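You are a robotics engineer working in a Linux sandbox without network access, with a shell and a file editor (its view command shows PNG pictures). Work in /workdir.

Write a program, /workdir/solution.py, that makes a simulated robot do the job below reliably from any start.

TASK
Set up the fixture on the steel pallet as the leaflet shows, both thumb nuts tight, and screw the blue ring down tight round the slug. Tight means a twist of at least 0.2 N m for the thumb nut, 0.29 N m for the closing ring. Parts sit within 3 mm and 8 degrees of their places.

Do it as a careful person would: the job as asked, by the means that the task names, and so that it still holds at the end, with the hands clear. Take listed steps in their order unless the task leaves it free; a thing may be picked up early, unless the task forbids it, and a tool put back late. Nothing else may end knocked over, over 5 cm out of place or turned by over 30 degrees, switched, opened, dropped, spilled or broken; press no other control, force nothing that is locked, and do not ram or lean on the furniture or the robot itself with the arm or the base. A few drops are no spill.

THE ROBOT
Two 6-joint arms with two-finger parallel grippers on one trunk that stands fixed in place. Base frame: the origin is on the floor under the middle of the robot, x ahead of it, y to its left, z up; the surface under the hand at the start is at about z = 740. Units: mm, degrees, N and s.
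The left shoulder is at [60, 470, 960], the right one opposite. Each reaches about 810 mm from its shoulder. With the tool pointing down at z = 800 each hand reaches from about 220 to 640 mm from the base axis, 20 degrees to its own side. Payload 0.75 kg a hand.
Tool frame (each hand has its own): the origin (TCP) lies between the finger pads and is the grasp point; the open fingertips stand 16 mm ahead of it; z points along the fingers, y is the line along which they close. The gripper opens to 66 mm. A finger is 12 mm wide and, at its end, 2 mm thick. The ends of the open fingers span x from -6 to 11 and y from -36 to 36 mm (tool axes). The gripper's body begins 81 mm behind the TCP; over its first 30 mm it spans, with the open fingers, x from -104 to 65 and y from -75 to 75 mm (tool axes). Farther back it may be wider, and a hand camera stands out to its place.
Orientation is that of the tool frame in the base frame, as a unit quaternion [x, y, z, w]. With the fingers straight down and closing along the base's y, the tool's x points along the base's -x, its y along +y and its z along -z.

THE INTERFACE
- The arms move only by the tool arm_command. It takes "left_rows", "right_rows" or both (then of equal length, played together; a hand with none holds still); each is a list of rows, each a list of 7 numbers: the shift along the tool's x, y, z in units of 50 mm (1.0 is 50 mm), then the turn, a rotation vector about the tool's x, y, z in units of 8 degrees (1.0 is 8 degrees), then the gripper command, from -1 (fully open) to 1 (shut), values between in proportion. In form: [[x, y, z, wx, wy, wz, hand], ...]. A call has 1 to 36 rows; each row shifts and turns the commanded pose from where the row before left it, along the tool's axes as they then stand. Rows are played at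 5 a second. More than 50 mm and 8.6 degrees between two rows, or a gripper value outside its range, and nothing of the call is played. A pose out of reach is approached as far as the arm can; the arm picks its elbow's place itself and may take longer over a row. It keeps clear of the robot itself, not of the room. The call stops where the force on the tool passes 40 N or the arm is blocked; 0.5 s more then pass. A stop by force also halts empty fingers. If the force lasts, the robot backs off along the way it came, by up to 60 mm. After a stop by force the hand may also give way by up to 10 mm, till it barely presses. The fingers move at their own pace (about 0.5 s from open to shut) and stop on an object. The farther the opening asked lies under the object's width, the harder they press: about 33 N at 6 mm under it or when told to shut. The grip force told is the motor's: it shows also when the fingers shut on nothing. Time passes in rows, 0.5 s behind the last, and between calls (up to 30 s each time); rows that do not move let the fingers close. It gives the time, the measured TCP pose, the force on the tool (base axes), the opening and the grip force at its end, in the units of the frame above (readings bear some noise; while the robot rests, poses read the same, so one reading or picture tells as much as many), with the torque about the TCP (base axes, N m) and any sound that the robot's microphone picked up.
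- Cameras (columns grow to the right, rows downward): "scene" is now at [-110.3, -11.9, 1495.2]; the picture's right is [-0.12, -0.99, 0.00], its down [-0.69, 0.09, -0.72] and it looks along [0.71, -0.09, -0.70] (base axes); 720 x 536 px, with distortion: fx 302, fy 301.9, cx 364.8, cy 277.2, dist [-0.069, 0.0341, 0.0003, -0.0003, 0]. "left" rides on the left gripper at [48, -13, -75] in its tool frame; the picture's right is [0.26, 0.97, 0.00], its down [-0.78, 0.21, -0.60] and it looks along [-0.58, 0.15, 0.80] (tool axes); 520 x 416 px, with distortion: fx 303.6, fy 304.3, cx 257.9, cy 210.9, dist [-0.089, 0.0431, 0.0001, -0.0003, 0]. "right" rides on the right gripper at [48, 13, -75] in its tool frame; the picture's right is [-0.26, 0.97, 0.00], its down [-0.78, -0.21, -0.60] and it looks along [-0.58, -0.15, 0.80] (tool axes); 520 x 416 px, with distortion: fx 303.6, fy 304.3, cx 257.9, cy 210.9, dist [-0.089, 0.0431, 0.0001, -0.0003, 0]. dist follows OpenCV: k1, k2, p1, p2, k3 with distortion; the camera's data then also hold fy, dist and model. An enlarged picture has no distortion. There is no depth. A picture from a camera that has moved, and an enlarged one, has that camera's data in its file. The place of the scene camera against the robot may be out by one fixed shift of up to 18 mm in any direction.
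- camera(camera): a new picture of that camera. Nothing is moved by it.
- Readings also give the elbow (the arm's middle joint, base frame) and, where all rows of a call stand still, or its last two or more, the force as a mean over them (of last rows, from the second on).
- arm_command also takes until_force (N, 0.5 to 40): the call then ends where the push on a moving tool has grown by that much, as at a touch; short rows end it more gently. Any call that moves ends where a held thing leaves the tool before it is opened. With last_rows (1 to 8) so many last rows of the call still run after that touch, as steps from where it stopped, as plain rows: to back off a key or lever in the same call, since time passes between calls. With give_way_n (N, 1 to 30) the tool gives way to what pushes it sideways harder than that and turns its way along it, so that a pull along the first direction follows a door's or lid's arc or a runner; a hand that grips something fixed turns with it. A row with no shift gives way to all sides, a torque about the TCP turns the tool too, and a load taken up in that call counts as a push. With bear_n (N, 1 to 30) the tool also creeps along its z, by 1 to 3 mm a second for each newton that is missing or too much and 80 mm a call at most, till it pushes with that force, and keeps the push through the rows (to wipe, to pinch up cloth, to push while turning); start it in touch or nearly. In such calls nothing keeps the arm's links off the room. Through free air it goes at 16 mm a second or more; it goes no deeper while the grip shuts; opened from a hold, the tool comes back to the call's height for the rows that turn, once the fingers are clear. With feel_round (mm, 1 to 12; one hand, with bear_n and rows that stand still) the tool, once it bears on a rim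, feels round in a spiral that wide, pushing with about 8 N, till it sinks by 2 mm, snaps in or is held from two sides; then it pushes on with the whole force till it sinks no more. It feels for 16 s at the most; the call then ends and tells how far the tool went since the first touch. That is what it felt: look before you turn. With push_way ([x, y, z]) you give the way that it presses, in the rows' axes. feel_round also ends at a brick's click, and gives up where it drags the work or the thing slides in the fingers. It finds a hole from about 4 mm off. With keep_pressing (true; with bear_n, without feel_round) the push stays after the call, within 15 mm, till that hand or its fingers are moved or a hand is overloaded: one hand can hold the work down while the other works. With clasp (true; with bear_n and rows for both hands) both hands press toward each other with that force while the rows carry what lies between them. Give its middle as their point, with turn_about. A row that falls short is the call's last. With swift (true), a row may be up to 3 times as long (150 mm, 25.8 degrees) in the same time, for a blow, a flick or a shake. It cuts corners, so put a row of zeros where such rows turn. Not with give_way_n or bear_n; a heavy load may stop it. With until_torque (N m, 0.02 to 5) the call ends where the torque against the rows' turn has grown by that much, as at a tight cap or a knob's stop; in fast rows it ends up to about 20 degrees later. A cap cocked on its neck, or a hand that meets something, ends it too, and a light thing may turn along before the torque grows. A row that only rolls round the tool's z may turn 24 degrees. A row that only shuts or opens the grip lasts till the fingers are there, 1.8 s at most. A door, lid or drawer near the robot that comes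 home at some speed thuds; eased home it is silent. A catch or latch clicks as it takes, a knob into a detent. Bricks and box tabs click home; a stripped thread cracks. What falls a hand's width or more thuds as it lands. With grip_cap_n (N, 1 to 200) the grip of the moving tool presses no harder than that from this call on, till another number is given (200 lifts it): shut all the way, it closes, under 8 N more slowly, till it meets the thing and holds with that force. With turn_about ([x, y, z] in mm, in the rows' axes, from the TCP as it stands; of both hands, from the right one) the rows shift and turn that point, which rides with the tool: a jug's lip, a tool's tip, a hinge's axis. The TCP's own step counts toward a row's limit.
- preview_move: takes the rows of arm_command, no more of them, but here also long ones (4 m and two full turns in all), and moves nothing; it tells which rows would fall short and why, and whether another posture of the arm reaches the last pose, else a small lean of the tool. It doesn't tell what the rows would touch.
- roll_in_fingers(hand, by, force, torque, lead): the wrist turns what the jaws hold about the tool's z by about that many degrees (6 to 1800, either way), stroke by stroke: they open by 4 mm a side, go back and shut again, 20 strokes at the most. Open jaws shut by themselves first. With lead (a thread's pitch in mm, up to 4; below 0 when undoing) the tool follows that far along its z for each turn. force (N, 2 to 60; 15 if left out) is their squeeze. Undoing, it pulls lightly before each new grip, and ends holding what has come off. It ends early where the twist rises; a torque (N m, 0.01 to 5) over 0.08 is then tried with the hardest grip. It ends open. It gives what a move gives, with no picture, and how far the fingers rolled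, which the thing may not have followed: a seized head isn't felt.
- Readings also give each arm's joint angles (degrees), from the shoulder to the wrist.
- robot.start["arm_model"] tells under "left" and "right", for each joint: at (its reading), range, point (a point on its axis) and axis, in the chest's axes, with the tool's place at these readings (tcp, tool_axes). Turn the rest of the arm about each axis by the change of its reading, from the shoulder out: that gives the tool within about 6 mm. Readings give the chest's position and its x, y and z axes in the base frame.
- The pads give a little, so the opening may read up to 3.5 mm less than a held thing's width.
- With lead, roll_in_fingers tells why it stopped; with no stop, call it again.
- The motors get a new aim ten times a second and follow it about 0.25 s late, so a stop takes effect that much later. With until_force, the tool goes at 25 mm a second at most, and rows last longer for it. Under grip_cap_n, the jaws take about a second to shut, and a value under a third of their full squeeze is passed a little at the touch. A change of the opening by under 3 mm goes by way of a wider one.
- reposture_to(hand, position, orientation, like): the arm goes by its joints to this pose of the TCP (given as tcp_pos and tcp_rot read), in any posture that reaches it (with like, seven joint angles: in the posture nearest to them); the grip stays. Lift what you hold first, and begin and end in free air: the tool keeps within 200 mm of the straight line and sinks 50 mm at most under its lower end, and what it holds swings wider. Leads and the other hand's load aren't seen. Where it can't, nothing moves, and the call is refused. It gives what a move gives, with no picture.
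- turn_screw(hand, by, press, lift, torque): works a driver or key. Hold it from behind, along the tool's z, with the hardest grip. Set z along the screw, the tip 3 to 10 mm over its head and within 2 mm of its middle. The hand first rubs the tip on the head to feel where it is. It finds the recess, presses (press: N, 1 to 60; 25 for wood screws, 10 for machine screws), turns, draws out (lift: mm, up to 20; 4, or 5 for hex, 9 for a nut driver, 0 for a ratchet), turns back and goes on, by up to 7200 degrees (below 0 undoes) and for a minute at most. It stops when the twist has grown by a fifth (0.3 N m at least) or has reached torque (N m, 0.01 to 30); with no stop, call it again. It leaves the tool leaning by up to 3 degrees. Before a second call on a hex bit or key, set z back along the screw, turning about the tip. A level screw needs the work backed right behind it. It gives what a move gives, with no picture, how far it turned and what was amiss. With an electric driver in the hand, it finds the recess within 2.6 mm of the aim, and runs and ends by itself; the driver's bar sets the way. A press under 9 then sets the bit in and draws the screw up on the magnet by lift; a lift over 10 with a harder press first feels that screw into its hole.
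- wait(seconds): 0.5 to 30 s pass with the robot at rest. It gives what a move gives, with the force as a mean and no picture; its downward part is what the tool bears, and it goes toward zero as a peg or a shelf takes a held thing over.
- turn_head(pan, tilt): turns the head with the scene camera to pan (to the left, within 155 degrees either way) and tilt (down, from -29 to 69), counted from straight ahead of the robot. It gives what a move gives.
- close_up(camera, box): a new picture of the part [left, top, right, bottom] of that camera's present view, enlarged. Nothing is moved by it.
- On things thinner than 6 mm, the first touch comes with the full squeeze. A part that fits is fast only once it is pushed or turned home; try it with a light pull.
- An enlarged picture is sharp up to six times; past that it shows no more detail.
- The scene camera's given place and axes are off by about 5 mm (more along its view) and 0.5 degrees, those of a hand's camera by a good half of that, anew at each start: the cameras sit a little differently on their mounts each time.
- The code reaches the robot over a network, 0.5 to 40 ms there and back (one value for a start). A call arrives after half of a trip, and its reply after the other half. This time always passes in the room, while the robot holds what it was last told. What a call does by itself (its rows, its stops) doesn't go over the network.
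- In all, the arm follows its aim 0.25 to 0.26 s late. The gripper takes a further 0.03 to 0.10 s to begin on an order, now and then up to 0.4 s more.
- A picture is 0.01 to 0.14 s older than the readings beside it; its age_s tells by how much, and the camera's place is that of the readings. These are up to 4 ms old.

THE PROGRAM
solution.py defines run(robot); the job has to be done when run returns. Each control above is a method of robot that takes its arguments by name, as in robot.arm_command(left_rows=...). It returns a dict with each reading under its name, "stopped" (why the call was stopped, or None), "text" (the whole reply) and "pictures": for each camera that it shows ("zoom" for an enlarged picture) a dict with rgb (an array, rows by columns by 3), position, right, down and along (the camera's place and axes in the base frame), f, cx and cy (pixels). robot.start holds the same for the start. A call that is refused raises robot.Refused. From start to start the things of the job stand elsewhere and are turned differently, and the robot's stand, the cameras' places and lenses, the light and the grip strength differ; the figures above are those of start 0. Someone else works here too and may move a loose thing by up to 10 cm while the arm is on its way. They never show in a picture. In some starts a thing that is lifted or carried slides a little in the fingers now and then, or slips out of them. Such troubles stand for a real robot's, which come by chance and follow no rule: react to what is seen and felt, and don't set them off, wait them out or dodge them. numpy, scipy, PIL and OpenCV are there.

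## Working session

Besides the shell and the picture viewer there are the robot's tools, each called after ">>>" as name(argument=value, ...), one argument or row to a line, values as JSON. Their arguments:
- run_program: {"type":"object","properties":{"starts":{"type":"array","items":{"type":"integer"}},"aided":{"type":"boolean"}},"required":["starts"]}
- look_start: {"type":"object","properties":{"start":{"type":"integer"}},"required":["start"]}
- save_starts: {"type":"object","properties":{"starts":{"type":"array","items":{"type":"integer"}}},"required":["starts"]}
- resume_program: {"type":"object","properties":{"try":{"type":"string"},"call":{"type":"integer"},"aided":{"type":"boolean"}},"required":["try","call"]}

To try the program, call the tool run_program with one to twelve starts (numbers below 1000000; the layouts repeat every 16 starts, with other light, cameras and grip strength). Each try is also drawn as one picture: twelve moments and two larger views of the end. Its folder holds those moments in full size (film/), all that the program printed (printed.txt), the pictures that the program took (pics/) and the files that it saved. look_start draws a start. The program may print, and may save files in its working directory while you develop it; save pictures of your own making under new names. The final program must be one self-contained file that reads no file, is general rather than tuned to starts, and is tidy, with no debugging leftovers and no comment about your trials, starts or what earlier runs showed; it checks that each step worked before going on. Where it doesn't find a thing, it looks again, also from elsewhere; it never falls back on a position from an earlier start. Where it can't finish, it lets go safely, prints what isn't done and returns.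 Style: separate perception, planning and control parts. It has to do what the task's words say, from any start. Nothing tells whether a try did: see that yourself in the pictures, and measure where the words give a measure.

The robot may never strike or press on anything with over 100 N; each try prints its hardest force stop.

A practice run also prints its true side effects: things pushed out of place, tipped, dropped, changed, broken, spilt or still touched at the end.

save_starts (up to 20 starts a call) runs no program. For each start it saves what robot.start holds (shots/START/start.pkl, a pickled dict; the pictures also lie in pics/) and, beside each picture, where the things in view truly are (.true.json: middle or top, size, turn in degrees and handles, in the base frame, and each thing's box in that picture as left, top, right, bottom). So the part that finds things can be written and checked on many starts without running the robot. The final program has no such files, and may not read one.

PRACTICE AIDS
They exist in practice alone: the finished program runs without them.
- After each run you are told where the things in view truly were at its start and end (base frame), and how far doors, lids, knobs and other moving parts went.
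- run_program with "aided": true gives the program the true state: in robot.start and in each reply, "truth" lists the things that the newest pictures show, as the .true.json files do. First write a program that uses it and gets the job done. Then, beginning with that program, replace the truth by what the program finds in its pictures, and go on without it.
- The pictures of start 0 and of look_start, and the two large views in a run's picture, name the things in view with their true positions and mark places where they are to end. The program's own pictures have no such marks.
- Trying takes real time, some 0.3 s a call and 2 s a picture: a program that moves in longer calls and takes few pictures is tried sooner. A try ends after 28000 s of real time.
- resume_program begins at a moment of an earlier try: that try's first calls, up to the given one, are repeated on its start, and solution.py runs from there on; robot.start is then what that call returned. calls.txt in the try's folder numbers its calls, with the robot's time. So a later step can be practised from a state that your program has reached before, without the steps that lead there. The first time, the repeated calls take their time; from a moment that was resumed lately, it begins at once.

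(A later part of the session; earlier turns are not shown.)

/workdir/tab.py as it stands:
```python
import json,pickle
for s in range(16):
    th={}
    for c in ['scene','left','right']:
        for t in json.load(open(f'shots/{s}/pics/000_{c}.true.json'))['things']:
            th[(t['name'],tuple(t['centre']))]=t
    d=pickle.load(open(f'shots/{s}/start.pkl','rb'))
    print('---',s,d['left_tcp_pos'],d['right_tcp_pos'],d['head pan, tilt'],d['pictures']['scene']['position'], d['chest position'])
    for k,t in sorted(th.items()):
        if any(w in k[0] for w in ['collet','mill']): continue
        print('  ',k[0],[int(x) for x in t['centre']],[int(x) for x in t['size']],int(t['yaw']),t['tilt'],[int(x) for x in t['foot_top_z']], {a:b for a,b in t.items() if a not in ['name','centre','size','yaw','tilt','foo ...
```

```bash
cd /workdir; cat dev/hooks.py dev/lib.py dev/build.py dev/looks.py dev/tr.py dev/rec.py; ls dev
```

```text
# ---------------- dev hooks
import pickle, time, os, sys
np.set_printoptions(precision=2, suppress=True, linewidth=200)
TXT = open('log.txt', 'w'); REC = []; NCALL = [0]; T0 = time.time()
def say(*a): print(*a, file=TXT, flush=True)
def dtw(t): return np.r_[t[:3], np.degrees(t[3:])]
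TN = {'steel pallet':'pallet','dowel pin':'pin','riser plate':'riser','chuck body':'chuck','soft jaw':'jaw','slim aluminium slug':'slug','thumb nut':'nut','closing ring':'ring'}
TRUTH = []; OFF = [None]
def terr(b, since, w):
    ts = [t for n, t in TRUTH if n >= since and TN[t['name']] == b.kind]
    if OFF[0] is None:
        ps = [t for n, t in TRUTH if TN[t['name']] == 'pallet']
        if ps: OFF[0] = np.array(ps[-1]['centre']) - w.pallet.middle
    if not ts or OFF[0] is None: return ''
    t = min(ts, key=lambda t: norm(t['centre'] - b.middle - OFF[0])); e = b.middle + OFF[0] - t['centre']; a = angle_between(b.axis, Z)
    da = min(abs(a - t['tilt']), abs(180 - a - t['tilt']))
    return f"!{e.round(0).astype(int)}t{a:.0f}/{t['tilt']}" if norm(e) > 2.5 or da > 3 else ''
TIME_CAP = 1600
class Spy:
    def __init__(s, r): s.r = r; s.start = r.start; s.Refused = r.Refused; s.t = s.t0 = r.start.get('t', 0)
    def __getattr__(s, n):
        def f(**kw):
            if s.t - s.t0 > TIME_CAP: raise RuntimeError('dev time cap')
            r = getattr(s.r, n)(**kw); NCALL[0] += 1; s.t = r.get('t', s.t)
            for t in r.get('truth') or []:
                if t['name'] in TN: TRUTH.append((NCALL[0], t))
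            if n not in ('close_up',):
                REC.append((n, kw, {k: v for k, v in r.items() if k not in ('pictures', 'truth')}))
                if r.get('stopped') or n not in ('arm_command', 'turn_head') or 'ound' in r['text'] or 'heard' in r['text']:
                    say('   CALL', NCALL[0], n, {k: v for k, v in kw.items() if 'rows' not in k}, '|', ' / '.join(l for l in r['text'].split('\n') if not l.startswith(('left_', 'right_', 'chest', 'head', 'truth')))[:500])
            return r
        return f
def _draw(view, bodies, others, k=1):
    im = np.ascontiguousarray(cv2.resize(view.rgb[..., ::-1], None, fx=k, fy=k))
    for b in bodies:
        t = Trace(view, b, others)
        if len(t):
            t.match(0.3, 1.2)
            for p, s in zip(t.pixels, t.strength):
                cv2.circle(im, tuple(int(x) for x in ((p + .5) * k - .5) * 16), 14, (0, 255, 0) if s > 0.25 else (0, 0, 255), -1, cv2.LINE_AA, 4)
    return im
class _P(pickle.Pickler):
    light = False
    def persistent_id(s, o):
        if isinstance(o, type) and globals().get(o.__name__) is o and o.__name__ not in ('Rotation',): return ('class', o.__name__)
        if isinstance(o, Shape):
            for k, v in SHAPES.items():
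                if v is o: return ('shape', k)
        if isinstance(o, View): o._maps = {}; o._padded = (None, None)
        if s.light and isinstance(o, Link): return ('link', json.dumps({k: v for k, v in o.reading.items() if 'width' in k}))
def dumps(o, light):
    import io
    f = io.BytesIO(); p = _P(f); p.light = light; p.dump(o); return f.getvalue()
import json
_look = World.look; NLOOK = [0]; LOOKS = []
def look(self, arm, focus, *a, **kw):
    since = NCALL[0] + 1; t = time.process_time(); before = arm.pose; hold = arm.hold; snap = dumps((self.bodies, arm, self.scene_pose), True)
    s = _look(self, arm, focus, *a, **kw); NLOOK[0] += 1; t = time.process_time() - t
    say(f'   look{NLOOK[0]} c{NCALL[0]} t{self.link.robot.t:.0f}', arm.side[0], 'd', dtw(twist_to(before, arm.pose)).round(1), f'q{s.quality():.2f}',
        ' '.join(f'{b.kind}{s.share(b):.2f}{terr(b, since, self)}' for b in s.things + [arm.load] * bool(arm.load) if norm(b.middle - focus) < 45 or b is arm.load),
        *(('hold', dtw(twist_to(hold, arm.hold)).round(1)) if arm.load else ()), f'{t:.1f}s')
    ims = [_draw(v, s.things + s.gripper[:2] + [arm.load] * bool(arm.load), s.others) for v in s.views + s.overhead]
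    cv2.imwrite(f'look{NLOOK[0]:03d}.jpg', np.hstack([cv2.resize(i, (int(i.shape[1] * 417 / i.shape[0]), 417), interpolation=cv2.INTER_AREA) for i in ims]), [cv2.IMWRITE_JPEG_QUALITY, 88])
    pickle.dump(dict(call=NCALL[0], snap=snap, focus=focus, n=len(s.views), pose=arm.pose, kw={k: (self.bodies.index(v) if isinstance(v, Body) else v) for k, v in kw.items()},
                     views=[(cv2.imencode('.jpg', v.rgb, [cv2.IMWRITE_JPEG_QUALITY, 97])[1], v.f, v.centre) for v in s.views + s.overhead]), open(f'look{NLOOK[0]:03d}.pkl', 'wb'))
    return s
World.look = look
_survey = World.survey; NSURV = [0]
def survey(self, view, seats=()):
    t = time.process_time(); since = NCALL[0] - 12; _survey(self, view, seats); NSURV[0] += 1
    say(f'SURVEY{NSURV[0]} c{NCALL[0]} {time.process_time() - t:.0f}s', ' '.join(f'{b.kind}{b.seen:.2f}{terr(b, since, self)}' for b in self.bodies if b.loose or b.kind in ('holder', 'pallet')), 'missing', self.missing())
    cv2.imwrite(f'survey{NSURV[0]}.jpg', _draw(view, self.bodies, self.bodies)); cv2.imwrite(f'survey{NSURV[0]}_raw.jpg', view.rgb[..., ::-1], [cv2.IMWRITE_JPEG_QUALITY, 97])
    pickle.dump((view.f, view.centre, view.pose, [(b.kind, b.pose, b.loose) for b in self.bodies], [t for n, t in TRUTH if n >= since]), open(f'survey{NSURV[0]}.pkl', 'wb'))
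World.survey = survey
_complete = Job.complete
def complete(self, seats):
    checkpoint(seats[0].kind, self); _complete(self, seats)
if os.environ.get('X') is None: Job.STEPS_PER_GROUP = 10
Job.complete = complete
_follow = Arm.follow; MOVES = []
def follow(self, path, *a, **kw):
    q0 = self.q
    r = _follow(self, path, *a, **kw)
    MOVES.append((self.side, q0, np.array(path), self.q, kw))
    if VERBOSE: say(f'      go c{NCALL[0]} n{len(path)}', 'dq', path[-1] - q0, 'err', self.q - path[-1], 'mm', twist_to(self.chain.forward(path[-1]), self.chain.forward(self.q))[:3], 'F', self.link.reading[self.side + '_contact_force'])
    return r
Arm.follow = follow
VERBOSE = False
def checkpoint(name, obj):
    link = obj.link; robot = link.robot; link.robot = None
    open(f'ck_{name}_{NCALL[0]}.pkl', 'wb').write(dumps((obj, {k: v for k, v in robot.start.items() if k != 'truth'}, NCALL[0]), False))
    link.robot = robot; say('CHECKPOINT', name, NCALL[0])
def restore(path, robot):
    class U(pickle.Unpickler):
        def persistent_load(s, p): return globals()[p[1]] if p[0] == 'class' else SHAPES[p[1]]
    obj, start, NCALL[0] = U(open(path, 'rb')).load()
    obj.link.robot = robot; robot.start = start
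    return obj
def run(robot):
    import traceback
    try: main(Spy(robot))
    except Exception: say(traceback.format_exc()); print(traceback.format_exc()[-600:])
    finally:
        pickle.dump(dict(rec=REC, truth=TRUTH, moves=MOVES), open('log.pkl', 'wb')); print('real', round(time.time() - T0), 'cpu', round(time.process_time()))
import glob,sys,pickle,json,time
sys.path.insert(0,'/workdir/dev')
for _f in sorted(glob.glob('/workdir/src/[a-z]_*.py')):
    exec(compile(open(_f).read(),_f,'exec'))
from mont import mont
np.set_printoptions(precision=2,suppress=True,linewidth=170)
def undist(p):
    if 'dist' not in p: return p
    K=np.array([[p['f'],0,p['cx']],[0,p['fy'],p['cy']],[0,0,1]]); K2=K.copy(); K2[1,1]=p['f']
    return dict(p,rgb=cv2.undistort(p['rgb'],K,np.array(p['dist']),None,K2))
def draw(view,bodies,others=None,k=1,img=None,col=None):
    im=cv2.resize(view.rgb[...,::-1],None,fx=k,fy=k,interpolation=cv2.INTER_CUBIC) if img is None else img
    for b in bodies:
        t=Trace(view,b,bodies if others is None else others)
        if not len(t): continue
        t.match(0.3,1.2)
        for p,s,o in zip(t.pixels,t.strength,t.offsets):
            cv2.circle(im,tuple(int(x) for x in ((p+.5)*k-.5)*16),16,col or ((0,255,0) if s>0.25 else (0,0,255)),-1,cv2.LINE_AA,4)
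    return im
def loadlog(run): return pickle.load(open(glob.glob(f'/workdir/runs/{run}*/log.pkl')[0],'rb'))
def readpose(r,h): return frame(Rotation.from_quat(r[h+'_tcp_rot']).as_matrix(),r[h+'_tcp_pos'])
def truth(s):
    th={}
    for c in ['scene','left','right']:
        for t in json.load(open(f'/workdir/shots/{s%16}/pics/000_{c}.true.json'))['things']: th[(t['name'],tuple(t['centre']))]=t
    return list(th.values())
def survey_views(s):
    L=pickle.load(open(glob.glob(f'/workdir/runs/00[56]_start{s}/log.pkl')[0],'rb'))
    return [View(r['pictures']['zoom']) for n,k,r in L if n=='close_up']

def dtw(t): return np.r_[t[:3], np.degrees(t[3:])]
def say(*a): print(*a)
class _Obj: pass
class _U(pickle.Unpickler):
    def persistent_load(s,p):
        if p[0]=='link': o=_Obj(); o.reading=json.loads(p[1]); return o
        return globals()[p[1]] if p[0]=='class' else SHAPES[p[1]]
def loadck(path): return _U(open(glob.glob('/workdir/runs/'+path)[0],'rb')).load()[0]
def mkview(v,pose):
    R=pose[:3,:3].T; return View(dict(rgb=cv2.imdecode(v[0],1),f=v[1],cx=v[2][0],cy=v[2][1],right=R[0],down=R[1],along=R[2],position=pose[:3,3]))
def loadlook(run,n):
    import io
    d=pickle.load(open(glob.glob(f'/workdir/runs/{run}*/look{n:03d}.pkl')[0],'rb'))
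    w=World(None); w.bodies,arm,w.scene_pose=_U(io.BytesIO(d['snap'])).load()
    w.pallet,w.board=w.bodies[:2]
    views=[mkview(v,arm.pose@arm.mount) for v in d['views'][:d['n']]]; over=[mkview(v,w.scene_pose) for v in d['views'][d['n']:]]
    return w,arm,views,over,d
def show(s,path='/workdir/v/a.png'):
    ims=[draw(v,s.things+s.gripper[:2]+[s.arm.load]*bool(s.arm.load),s.others) for v in s.views+s.overhead]
    im=np.hstack([cv2.resize(i,(int(i.shape[1]*417/i.shape[0]),417),interpolation=cv2.INTER_AREA) for i in ims])
    if path: cv2.imwrite(path,im)
    return im
def loadsurvey(run,n):
    f,c,pose,bs,tr=pickle.load(open(glob.glob(f'/workdir/runs/{run}/survey{n}.pkl')[0],'rb'))
    R=pose[:3,:3].T; rgb=cv2.imread(glob.glob(f'/workdir/runs/{run}/survey{n}_raw.jpg')[0])[...,::-1].copy()
    return View(dict(rgb=rgb,f=f,cx=c[0],cy=c[1],right=R[0],down=R[1],along=R[2],position=pose[:3,3])),bs,tr
def desc(plan):
    if plan.arm is None: return 'NONE'
    ln=lambda p: angle_between((p@plan.grasp.pose)[:3,2],-Z); sl=lambda p: plan.arm.chain.slack(plan.arm.calibration.bare(p@plan.grasp.pose))
    return f'{plan.arm.side} cost {plan.cost:.1f} lean {plan.grasp.lean} depth {plan.grasp.depth} tool {ln(plan.start):.0f},{ln(plan.end):.0f} slack {sl(plan.start):.0f},{sl(plan.end):.0f} seat {bool(plan.seat)} end {plan.end[:3,3]} {plan.end[:3,2]}'
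import sys,glob
src=''.join(open(f).read() for f in sorted(glob.glob('/workdir/src/[a-z]_*.py')))
if len(sys.argv)>1:
    src="import os\nos.environ['OPENBLAS_NUM_THREADS']='1'\n"+src+'\n_run = globals().get("run")\ndef main(robot): _run(robot)\n'+open('/workdir/dev/hooks.py').read()+''.join(open(f'/workdir/dev/{a}.py').read() for a in sys.argv[1:] if a!='-')
open('/workdir/solution.py','w').write(src)
import sys,cv2,glob,numpy as np
d=glob.glob(f'/workdir/runs/{sys.argv[1]}*')[0]
ims=[cv2.imread(f'{d}/look{int(n):03d}.jpg') for n in sys.argv[2:]]
w=max(i.shape[1] for i in ims)
cv2.imwrite('/workdir/v/a.png',np.vstack([np.pad(i,((0,0),(0,w-i.shape[1]),(0,0))) for i in ims]))
import sys; sys.path.insert(0,'/workdir/dev')
import pickle,glob
run,name,a,b=sys.argv[1],sys.argv[2],int(sys.argv[3]),int(sys.argv[4])
d=pickle.load(open(f'/workdir/runs/{run}/log.pkl','rb')); seen=set(); out=[]
for n,t in d['truth']:
    if name in t['name'] and n<=b:
        k=(*map(int,t['centre']),int(t['tilt']),int(t['yaw']))
        if k not in seen and n>=a: out.append(f'c{n}:{k[0]},{k[1]},{k[2]} t{k[3]} y{k[4]}')
        seen.add(k)
print(' | '.join(out))
import sys; sys.path.insert(0,'/workdir/dev')
import pickle
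run,s,a,b=sys.argv[1],sys.argv[2],float(sys.argv[3]),float(sys.argv[4])
for n,kw,r in pickle.load(open(f'/workdir/runs/{run}/log.pkl','rb'))['rec']:
    if a<r['t']<b and s+'_rows' in kw: print(r['t'],len(kw[s+'_rows']),r[s+'_tcp_pos'],r[s+'_joint angles'],r[s+'_gripper_width'],r[s+'_gripper_force'],r[s+'_contact_force'],(r['stopped'] or '')[:60])
__pycache__
bev0.py
build.py
dimfit.py
e1.py
e10.py
e11.py
e2.py
e3.py
e4.py
e5.py
e6.py
e7.py
e8.py
e9.py
explib.py
hooks.py
lib.py
looks.py
mont.py
nutq.py
pal.py
plot.py
rec.py
sub.py
t1.py
t10.py
t11.py
t12.py
t13.py
t14.py
t15.py
t16.py
t17.py
t18.py
t19.py
t2.py
t20.py
t21.py
t22.py
t23.py
t3.py
t4.py
t5.py
t6.py
t7.py
t8.py
t9.py
tr.py
tw.py
```

```bash
cd /workdir; grep -n "PLAN chuck" runs/021_start4/log.txt | head; sed -n '/CHECKPOINT chuck/,$p' runs/021_start4/log.txt | cut -c1-230 | head -60; python3 dev/tr.py 021_start4 chuck 0 400
```

```text
34:PLAN chuck left cost 4.02 lean -42 depth 7 seat True [631.99 168.48 769.15] [0.36 0.01 0.93] [448.75  56.77 794.  ] [0. 0. 1.]
44:PLAN chuck left cost 4.71 lean -48 depth 7 seat True [523.96  43.24 786.96] [0.46 0.   0.89] [447.77  57.13 794.  ] [0. 0. 1.]
CHECKPOINT chuck 111
PLAN chuck left cost 4.02 lean -42 depth 7 seat True [631.99 168.48 769.15] [0.36 0.01 0.93] [448.75  56.77 794.  ] [0. 0. 1.]
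   look17 c114 t142 l d [-17.9  19.   11.6   1.1   2.4   0.8] q0.55 chuck0.50![-19  22  10]t14/0 0.4s
   look18 c117 t147 l d [-4.8 -1.7 -0.1 -0.6 -0.9 -0.2] q0.86 chuck0.87![-18  22  10]t2/0 0.3s
   look19 c124 t156 l d [-3.5 -6.5  3.8 -0.2 -0.  -2.3] q0.52 pallet0.56 chuck0.90![-18  16  15]t15/15 hold [ -5.7   0.2   3.5   0.1 -14.   -0.3] 1.9s
   look20 c128 t160 l d [ 6.1 -8.6  6.8  1.4 -0.8  0.6] q0.36 chuck0.85![-12   8  21]t19/20 hold [ -7.6  -0.5   2.7   1.6 -17.5   0.9] 1.7s
   enter chuck miss 15.2 from -1.0 to -6.5 [-3.12 -4.76] [0.7 1.6 6. ]
   CALL 138 arm_command {'until_force': 14} | t: 175.9 / left joints allow a turn about the tool's z of: [210.0, -140.0] / stopped in row 7 (left hand): the force on the tool changed by as much as was asked; the commanded pose now
   sink chuck 16.8 [ 1.48 -4.48] [ 2.3 -1.7  2.7]
SETBACK the chuck slipped out of the fingers
SURVEY2 c147 9s pallet0.89 holder0.92 ring0.76 slug0.64 jaw0.85 nut0.77 nut0.79 chuck0.75 jaw0.82 missing []
PLAN chuck left cost 4.71 lean -48 depth 7 seat True [523.96  43.24 786.96] [0.46 0.   0.89] [447.77  57.13 794.  ] [0. 0. 1.]
   look21 c150 t201 l d [ 10.2   4.5 -19.1   0.5   1.5   1.1] q0.84 chuck0.86![-3 13  0]t27/25 0.8s
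   look22 c153 t206 l d [ 8.2 17.8 -1.5  2.4 -2.8 -0.9] q0.58 chuck0.64![ 5 32 -1]t31/32 0.7s
SETBACK the fingers did not close on the chuck as they should
SURVEY3 c167 11s pallet0.89 holder0.92 ring0.76 slug0.64 nut0.77 nut0.79 jaw0.82 jaw0.85![-3 -1  3]t90/90 missing ['chuck']
SURVEY4 c179 10s pallet0.89 holder0.92 ring0.76 slug0.64 nut0.77 nut0.79 jaw0.82 jaw0.85![-3 -1  3]t90/90 missing ['chuck']
   look23 c181 t255 l d [ -0.8 -29.4  -0.7  -5.8   1.5   0.5] q0.77 pallet0.84 riser0.81 pin0.74 pin0.69 3.0s
   look24 c183 t263 l d [-2.2 -0.4  0.3  0.3 -0.1  0.1] q0.86 pallet0.84 riser0.91 pin0.72 0.6s
   look25 c185 t268 l d [ 1.4 -1.1  0.6 -0.  -0.  -0.1] q0.89 pallet0.89 riser0.90 0.3s
   look26 c188 t277 r d [-1.1  4.2  1.6  1.9  1.1  0.1] q0.74 pallet0.68 riser0.84 pin0.46 pin0.67 1.6s
   look27 c190 t284 r d [ 0.4  0.7 -0.  -0.9 -0.1  0.1] q0.70 pallet0.82 0.5s
   look28 c192 t288 r d [ 0.6  1.4 -0.1 -0.1  0.1  0. ] q0.74  0.2s
SETBACK the chuck is nowhere to be seen
SURVEY5 c200 11s pallet0.89 holder0.92 ring0.76 slug0.64 nut0.77 nut0.79 jaw0.82 jaw0.85![-3 -1  3]t90/90 missing ['chuck']
SURVEY6 c212 10s pallet0.89 holder0.92 ring0.76 slug0.64 nut0.77 nut0.79 jaw0.82 jaw0.85![-3 -1  3]t90/90 missing ['chuck']
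   look29 c214 t326 l d [-0.4  0.3 -0.1  0.   0.1  0. ] q0.78 pallet0.84 riser0.87 pin0.73 pin0.71 0.5s
   look30 c216 t331 l d [ 0.2  0.1 -0.1 -0.  -0.   0. ] q0.84 pallet0.86 riser0.91 pin0.69 0.3s
   look31 c218 t335 l d [ 0.4 -0.2  0.4 -0.  -0.1 -0. ] q0.89 pallet0.90 riser0.93 0.2s
   look32 c221 t345 r d [-0.2 -0.2  0.  -0.   0.  -0.1] q0.75 pallet0.69 riser0.87 pin0.44 pin0.69 0.5s
   look33 c223 t350 r d [ 0.4  0.4  0.4 -0.  -0.1  0. ] q0.74 pallet0.76 0.4s
   look34 c225 t355 r d [ 0.   0.2 -0.1 -0.   0.   0. ] q0.75  0.2s
SETBACK the chuck is nowhere to be seen
SURVEY7 c233 10s pallet0.89 holder0.92 slug0.64 nut0.79 jaw0.82 ring0.76 jaw0.85![-3 -1  3]t90/90 nut0.77 missing ['chuck']
SURVEY8 c245 10s pallet0.89 holder0.92 slug0.64 nut0.79 jaw0.82 ring0.76 jaw0.85![-3 -1  3]t90/90 nut0.77 missing ['chuck']
   look35 c247 t391 l d [-0.4 -0.1 -0.2  0.   0.1  0. ] q0.78 pallet0.84 riser0.87 pin0.76 pin0.72 0.5s
   look36 c249 t396 l d [ 0.2 -0.  -0.  -0.   0.  -0. ] q0.86 pallet0.86 riser0.93 pin0.70 0.3s
   look37 c251 t401 l d [ 0.5  0.1  0.3 -0.  -0.   0. ] q0.88 pallet0.87 riser0.94 0.3s
   look38 c254 t410 r d [ 0.1 -0.3 -0.4 -0.   0.1 -0. ] q0.77 pallet0.72 riser0.88 pin0.48 pin0.69 0.4s
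   look39 c256 t416 r d [ 0.1  0.2  0.4  0.  -0.  -0.1] q0.69 pallet0.85 0.3s
   look40 c258 t420 r d [-0.   0.3 -0.   0.   0.   0. ] q0.74  0.2s
SETBACK the chuck is nowhere to be seen
SURVEY9 c266 10s pallet0.89 holder0.92 slug0.64 nut0.79 jaw0.82 ring0.76 nut0.77 jaw0.84![-3 -1  3]t90/90 missing ['chuck']
SURVEY10 c278 9s pallet0.89 holder0.92 slug0.64 nut0.79 jaw0.82 ring0.76 nut0.77 jaw0.84![-3 -1  3]t90/90 missing ['chuck']
   look41 c280 t456 l d [-0.3 -0.4 -0.3 -0.   0.   0.1] q0.79 pallet0.85 riser0.87 pin0.77 pin0.70 0.4s
   look42 c282 t461 l d [ 0.2  0.3 -0.1  0.   0.   0. ] q0.86 pallet0.88 riser0.91 pin0.69 0.3s
   look43 c284 t465 l d [ 0.1  0.1  0.3 -0.  -0.  -0.1] q0.89 pallet0.89 riser0.91 0.2s
   look44 c287 t475 r d [-0.4 -0.4 -0.1 -0.1  0.1 -0. ] q0.75 pallet0.71 riser0.86 pin0.48 pin0.71 0.5s
   look45 c289 t480 r d [ 0.4  0.6  0.4  0.1 -0.1  0. ] q0.70 pallet0.86 0.3s
   look46 c291 t485 r d [-0.  -0.1 -0.1 -0.   0.   0. ] q0.74  0.2s
SETBACK the chuck is nowhere to be seen
SURVEY11 c299 11s pallet0.89 holder0.92 nut0.79 jaw0.82 ring0.76 nut0.77 slug0.64 jaw0.85![-3 -1  3]t90/90 missing ['chuck']
SURVEY12 c311 10s pallet0.89 holder0.92 nut0.79 jaw0.82 ring0.76 nut0.77 slug0.64 jaw0.85![-3 -1  3]t90/90 missing ['chuck']
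   look47 c313 t521 l d [-0.2 -0.  -0.1  0.   0.   0.1] q0.78 pallet0.83 riser0.85 pin0.74 pin0.71 0.4s
   look48 c315 t527 l d [ 0.  -0.2 -0.2 -0.  -0.  -0. ] q0.86 pallet0.88 riser0.91 pin0.68 0.2s
   look49 c317 t531 l d [ 0.3 -0.1  0.3 -0.  -0.  -0. ] q0.88 pallet0.88 riser0.90 0.2s
   look50 c320 t540 r d [-0.  -0.2 -0.2 -0.1  0.   0. ] q0.76 pallet0.71 riser0.87 pin0.52 pin0.68 0.4s
   look51 c322 t546 r d [-0.   0.4  0.3  0.1 -0.  -0. ] q0.71 pallet0.85 0.3s
   look52 c324 t550 r d [ 0.1 -0.1 -0.1 -0.   0.   0. ] q0.75  0.2s
SETBACK the chuck is nowhere to be seen
c1:635,161,768 t20 y94 | c112:653,139,758 t0 y93 | c120:653,140,758 t0 y93 | c121:478,39,845 t15 y89 | c125:477,37,842 t20 y89 | c129:470,38,840 t37 y91 | c130:470,39,840 t36 y91 | c131:472,36,831 t34 y91 | c132:472,36,830 t34 y91 | c133:472,36,830 t35 y91 | c134:472,36,831 t35 y91 | c136:471,36,831 t37 y91 | c137:474,35,824 t28 y91 | c138:482,33,812 t0 y91 | c139:483,34,812 t0 y91 | c140:525,36,787 t27 y90 | c148:528,23,786 t25 y90 | c151:520,4,788 t32 y90 | c154:522,-8,788 t30 y89 | c155:520,-11,791 t23 y91 | c156:519,-13,792 t19 y91 | c157:515,-14,795 t12 y95 | c158:506,-20,798 t4 y79 | c159:507,-22,797 t9 y79 | c160:511,-50,789 t35 y48
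```

```bash
cd /workdir; python3 tab.py 2>/dev/null | cut -c1-260 | head -70
```

```text
--- 0 [342.1, 92.4, 1028.5] [372.9, -188.7, 1018.2] [-7.0, 44.1] [-110.3  -11.9 1495.2] [0.1, -0.1, 960.0]
   chuck body [541, 228, 775] [150, 56, 36] -93 13 [740, 809] 
   closing ring [445, -339, 765] [58, 58, 30] 173 25 [738, 793] 
   dowel pin [284, 174, 778] [10, 10, 40] 12 0 [758, 798] 
   dowel pin [330, -83, 778] [10, 10, 40] 179 0 [758, 798] 
   fixture kit board [410, -50, 759] [540, 300, 38] -90 0 [740, 778] 
   riser plate [395, 135, 765] [150, 56, 14] -90 0 [758, 772] 
   slim aluminium slug [534, -77, 787] [25, 25, 58] 17 0 [758, 816] 
   soft jaw [400, -260, 777] [36, 16, 38] -90 0 [758, 796] 
   soft jaw [400, -185, 777] [36, 16, 38] -90 0 [758, 796] 
   steel pallet [400, -50, 792] [170, 100, 69] -90 0 [758, 827] 
   thumb nut [487, -65, 766] [26, 26, 17] 14 0 [758, 775] 
   thumb nut [533, -345, 748] [26, 26, 17] 95 0 [740, 757] 
--- 1 [336.7, 109.1, 974.9] [373.3, -189.2, 1013.2] [8.5, 49.7] [-116.8   13.4 1486. ] [-0.2, -0.1, 960.2]
   chuck body [554, 88, 776] [150, 56, 36] 96 0 [758, 794] 
   closing ring [584, -204, 773] [58, 58, 30] 154 0 [758, 788] 
   dowel pin [320, -109, 778] [10, 10, 40] -105 0 [758, 798] 
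   dowel pin [369, -3, 778] [10, 10, 40] -20 0 [758, 798] 
   fixture kit board [460, 0, 759] [540, 300, 38] -90 0 [740, 778] 
   fixture leaflet [765, 66, 873] [420, 193, 265] -87 0 [740, 1005] 
   riser plate [459, 202, 765] [150, 56, 14] -99 0 [758, 772] 
   slim aluminium slug [276, 36, 753] [25, 25, 58] -91 90 [735, 770] 
   soft jaw [450, -210, 777] [36, 16, 38] -90 0 [758, 796] 
   soft jaw [450, -135, 777] [36, 16, 38] -90 0 [758, 796] 
   steel pallet [450, 0, 792] [170, 100, 69] -90 0 [758, 827] 
   thumb nut [327, -219, 766] [26, 26, 17] -82 0 [758, 775] 
   thumb nut [489, -199, 766] [26, 26, 17] -169 0 [758, 775] 
--- 2 [344.3, 83.1, 1042.6] [325.9, -262.9, 1086.3] [-2.9, 44.3] [-109.8   -4.9 1495. ] [0.0, -0.1, 960.0]
   chuck body [582, 219, 776] [150, 56, 36] 178 0 [758, 794] 
   closing ring [315, -172, 773] [58, 58, 30] -107 0 [758, 788] 
   dowel pin [347, -24, 778] [10, 10, 40] 150 0 [758, 798] 
   dowel pin [380, -202, 778] [10, 10, 40] 134 0 [758, 798] 
   fixture kit board [460, -50, 759] [540, 300, 38] -90 0 [740, 778] 
   riser plate [450, 164, 765] [150, 56, 14] -78 0 [758, 772] 
   slim aluminium slug [411, -353, 752] [25, 25, 58] 0 90 [738, 767] 
   soft jaw [450, -260, 777] [36, 16, 38] -90 0 [758, 796] 
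   soft jaw [450, -185, 777] [36, 16, 38] -90 0 [758, 796] 
   steel pallet [450, -50, 792] [170, 100, 69] -90 0 [758, 827] 
   thumb nut [333, -337, 748] [26, 26, 17] -134 0 [740, 757] 
   thumb nut [622, -308, 751] [26, 26, 17] -49 46 [733, 770] 
--- 3 [354.1, 222.5, 1079.8] [346.6, -71.5, 1008.5] [-0.4, 42.8] [-1.0820e+02 -7.0000e-01  1.4975e+03] [-0.0, 0.0, 960.1]
   chuck body [555, 125, 776] [150, 56, 36] -80 0 [758, 794] 
   closing ring [294, 3, 773] [58, 58, 30] -180 0 [758, 788] 
   dowel pin [308, 190, 778] [10, 10, 40] 180 0 [758, 798] 
   dowel pin [443, -64, 778] [10, 10, 40] 172 0 [758, 798] 
   fixture kit board [410, 50, 759] [540, 300, 38] -90 0 [740, 778] 
   riser plate [409, 323, 765] [150, 56, 14] -99 13 [740, 789] 
   slim aluminium slug [295, 109, 787] [25, 25, 58] -136 0 [758, 816] 
   soft jaw [400, -160, 777] [36, 16, 38] -90 0 [758, 796] 
   soft jaw [400, -85, 777] [36, 16, 38] -90 0 [758, 796] 
   steel pallet [400, 50, 792] [170, 100, 69] -90 0 [758, 827] 
   thumb nut [452, -105, 766] [26, 26, 17] 51 0 [758, 775] 
   thumb nut [536, -202, 766] [26, 26, 17] 107 0 [758, 775] 
--- 4 [377.0, 181.6, 975.1] [283.3, -61.0, 1045.3] [9.7, 47.0] [-114.    16.  1490.5] [0.2, 0.1, 960.1]
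   chuck body [635, 161, 768] [150, 56, 36] 94 20 [740, 796] 
   closing ring [529, -202, 773] [58, 58, 30] -160 0 [758, 788] 
   dowel pin [333, 281, 778] [10, 10, 40] 109 0 [758, 798] 
   dowel pin [412, 249, 778] [10, 10, 40] 80 0 [758, 798] 
   fixture kit board [460, 50, 759] [540, 300, 38] -90 0 [740, 778] 
   fixture leaflet [794, 127, 873] [420, 193, 265] -92 0 [740, 1005] 
   riser plate [507, 227, 765] [150, 56, 14] -84 0 [758, 772] 
   slim aluminium slug [397, 165, 787] [25, 25, 58] -135 0 [758, 816] 
   soft jaw [450, -160, 777] [36, 16, 38] -90 0 [758, 796] 
   soft jaw [450, -85, 777] [36, 16, 38] -90 0 [758, 796] 
   steel pallet [450, 50, 792] [170, 100, 69] -90 0 [758, 827] 
   thumb nut [446, -240, 748] [26, 26, 17] -163 0 [740, 757] 
   thumb nut [605, -49, 766] [26, 26, 17] 146 0 [758, 775] 
--- 5 [383.7, 165.4, 975.0] [333.7, -117.9, 999.9] [-2.9, 59.9] [-129.6   -3.9 1471. ] [-0.1, -0.0, 960.1]
   chuck body [577, 253, 776] [150, 56, 36] 85 0 [758, 794] 
   closing ring [608, 111, 773] [58, 58, 30] 152 0 [758, 788] 
```

```bash
cd /workdir; for d in runs/017* runs/019* runs/021*; do echo "== $d"; awk '/^PLAN/{p=($2=="chuck"||$2=="riser"); if(p) print substr($0,1,60)} p&&/hold/{match($0,/hold \[[^]]*\]/); print "     " substr($0,RSTART,RLENGTH)}' $d/log.txt | paste -s | sed 's/PLAN/\nPLAN/g; s/\t */ /g; s/  */ /g' | cut -c1-220; done
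```

```text
== runs/017_start0

PLAN riser left cost 1.99 lean 15 depth 3 seat 0 [403.66 127 hold [-0.2 0.3 -0.3 -0.3 -0.1 -0.4] hold [-0.1 0. 0.1 -0.1 -0.1 0. ] 
PLAN chuck left cost 1.12 lean -20 depth 7 seat 0 [549.65 22 hold [-0.1 0.1 0.3 0.2 -0.1 0. ] hold [-0. 0. -0. -0.1 0. -0. ]
== runs/017_start1

PLAN riser left cost 1.90 lean -15 depth 3 seat 0 [463.06 19 hold [ 0.9 0.2 -0.2 -0.5 -0.2 -0.1] hold [-0. 0. -0. -0. -0. -0.] 
PLAN chuck left cost 0.51 lean -15 depth 7 seat 0 [557.98 8 hold [-0.1 0.2 0.1 0.1 -0.3 0.2] hold [ 0. -0. -0. 0. 0. 0.]
== runs/017_start14

PLAN riser left cost 0.45 lean 0 depth 3 seat 0 [491.41 311. hold [-0.1 0.3 0.1 -0.2 -0.4 -0.1] hold [-0. 0. 0. -0. -0. -0.] 
PLAN chuck left cost 1.24 lean -27 depth 7 seat 0 [537.25 1 hold [-0.5 0.2 0.2 -0.1 -0.7 -0.4] hold [ 0. 0. -0. -0. 0. 0.]
== runs/017_start3

PLAN riser left cost 0.82 lean 0 depth 3 seat 0 [404.52 324. hold [-0.6 0.1 4.5 0.2 -1. -0. ] hold [-0. 0. 0. -0. -0. 0.] 
PLAN chuck left cost 0.27 lean -10 depth 7 seat 0 [550.08 12 hold [-0.1 0.1 0.1 0. -0.1 0.1] hold [-0. 0. -0. 0. -0.1 -0.1]
== runs/019_start1

PLAN riser left cost 1.89 lean -15 depth 3 seat True [462.99 hold [ 0.4 0.3 -0.6 -0.5 -0.1 0.2] hold [-0. 0. -0. -0. -0. -0.] 
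PLAN chuck left cost 0.51 lean -15 depth 7 seat True [558.05 hold [ 1. -0.2 6. 1.6 -0.2 3.1] hold [ 0. 0.2 0.3 -0.2 -0.6 0.3]
== runs/019_start10

PLAN riser left cost 1.73 lean -15 depth 3 seat True [460.59 hold [ 0.6 0.2 -0.5 -0.2 -0. 0. ] hold [-0.1 -0. 0. 0.1 -0. -0. ] 
PLAN chuck left cost 0.61 lean -15 depth 7 seat True [560.65 hold [-0.4 0.2 -0. -0. 0. 0.2] hold [ 0. -0. -0. 0. -0. -0.]
== runs/019_start14

PLAN riser left cost 0.45 lean 0 depth 3 seat True [491.57 3 hold [-0.2 0.3 -0.3 -0.1 -0.5 -0.1] hold [ 0. -0. -0.1 0.1 -0. -0. ] 
PLAN chuck left cost 1.26 lean -27 depth 7 seat True [537.87 
PLAN chuck right cost 0.51 lean -15 depth 7 seat True [498.4 hold [-0.6 0.1 -0.2 -0.4 -1.4 -0.9] hold [ 0.1 0. 0. -0.1 0.1 -0.1]
== runs/019_start2

PLAN riser left cost 3.07 lean -27 depth 3 seat True [449.74 hold [ 0.3 0. -0.1 0.7 -0.3 -0.4] hold [-0. 0. 0. -0.1 -0.2 0. ] hold [ 0.1 -0. -0.1 0.1 0.7 -0.1] 
PLAN chuck left cost 1.56 lean -27 depth 7 seat True [582.63 hold [ 0.2 0.2 -0.7 0.1 0.1 0.6] hold [-0. -0. 0. 0. -0. -0.]
== runs/021_start13

PLAN riser left cost 0.52 lean 0 depth 3 seat True [393.12 2 hold [ 0.1 0.4 -0.1 -0.4 -0.1 -0.2] hold [-0. -0. 0. -0. -0. 0.] 
PLAN chuck left cost 0.06 lean 0 depth 7 seat True [508.57 2 hold [ 0.7 0.3 -0.1 -0. 0.1 0. ] hold [-0. 0. -0. -0. -0. -0.]
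== runs/021_start15

PLAN riser left cost 0.95 lean 0 depth 4 seat False [397.7 
PLAN riser left cost 1.63 lean 15 depth 3 seat True [423.17 hold [-0.3 0.1 -0. 0.3 -0.1 -0.4] hold [-0.1 0. 0.1 0.1 -0.1 0. ] 
PLAN chuck left cost 0.49 lean -15 depth 7 seat True [600.28 hold [ 0.2 0.1 0.1 0.1 0.1 -0.1] hold [-0.2 -0. 0.1 0. -0.6 -0.1]
== runs/021_start2

PLAN riser left cost 3.13 lean -27 depth 3 seat True [449.73 hold [-0.1 0.2 -0.3 -0. -0.3 -0.2] hold [ 0. 0. -0. -0. 0. -0.] 
PLAN chuck left cost 1.56 lean -27 depth 7 seat True [582.33 hold [ 0.2 0.1 0.4 0.2 -0.4 0.3] hold [ 0. -0. -0. 0. 0. 0.]
== runs/021_start4

PLAN riser left cost 0.80 lean -5 depth 3 seat True [504.84 hold [ 0.1 0.2 -0.1 -0. -0. -0. ] hold [-0. 0. -0.1 0. -0.1 -0.1] 
PLAN chuck left cost 4.02 lean -42 depth 7 seat True [631.99 hold [ -5.7 0.2 3.5 0.1 -14. -0.3] hold [ -7.6 -0.5 2.7 1.6 -17.5 0.9] 
PLAN chuck left cost 4.71 lean -48 depth 7 seat True [523.96 
== runs/021_start5

PLAN riser left cost 0.56 lean 0 depth 3 seat True [439.34 2 hold [-0.1 0.2 -0.1 0.5 -0. 0. ] hold [-0. -0. -0. 0.1 -0. 0. ] hold [ 0. -0. -0. 0.1 0.2 -0. ] 
PLAN chuck left cost 0.01 lean 0 depth 7 seat True [571.78 2 hold [ 0.1 0.2 -0.2 0.2 0.1 0.1] hold [ 0. -0. -0.1 0.1 0. -0. ]
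== runs/021_start6

PLAN riser left cost 1.47 lean -15 depth 3 seat True [382.19 hold [ 0.6 0.2 -0.3 -0.3 0.1 -0.1] hold [-0.1 0. 0. -0. -0.2 0. ] 
PLAN chuck left cost 1.23 lean -20 depth 7 seat True [537.1 hold [-0.1 0.2 -0. -0.2 -0.3 -0.1] 
PLAN chuck left cost 0.80 lean -20 depth 7 seat True [496.08 hold [-0.3 0.2 0. -0.2 -0.5 0.4] hold [-0. 0. 0. -0. 0. 0.]
== runs/021_start7

PLAN riser left cost 1.70 lean 15 depth 3 seat True [392.35 hold [-0.9 0.1 6.8 0.2 0.4 -0.5] hold [-0. 0. 0.1 -0. -0.1 0. ] 
PLAN chuck left cost 0.76 lean -20 depth 7 seat True [498.41 hold [ 1.5 -0.1 4.9 1. -0.1 1.8] hold [ 0. -0. 0. 0. 0. 0.] hold [ 0.2 0. -0.1 -0. 0.5 0. ]
== runs/021_start8

PLAN riser left cost 6.14 lean -5 depth 3 seat False [369.55 hold [-0. 0.1 0.2 0.5 -0.5 0.4] 
PLAN riser right cost 1.15 lean 0 depth 3 seat True [350.94 hold [-0. 0. -0.5 -0.2 -0.2 0. ] hold [ 0.1 0. -0. -0.1 -0. -0. ] 
PLAN chuck left cost 3.28 lean -42 depth 7 seat True [608.65 hold [-2.9 -0. 2.6 0.1 -7.5 -0.4] 
PLAN chuck right cost 0.00 lean 0 depth 7 seat True [ 355.31 hold [ 0.3 -0. -0.5 -0.1 0.2 0.4] hold [ 0. 0. -0. -0.1 0. -0. ]
```

```bash
cd /workdir; python3 dev/looks.py 021_start4 17 18 19 20
```

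```text
(no output)
```

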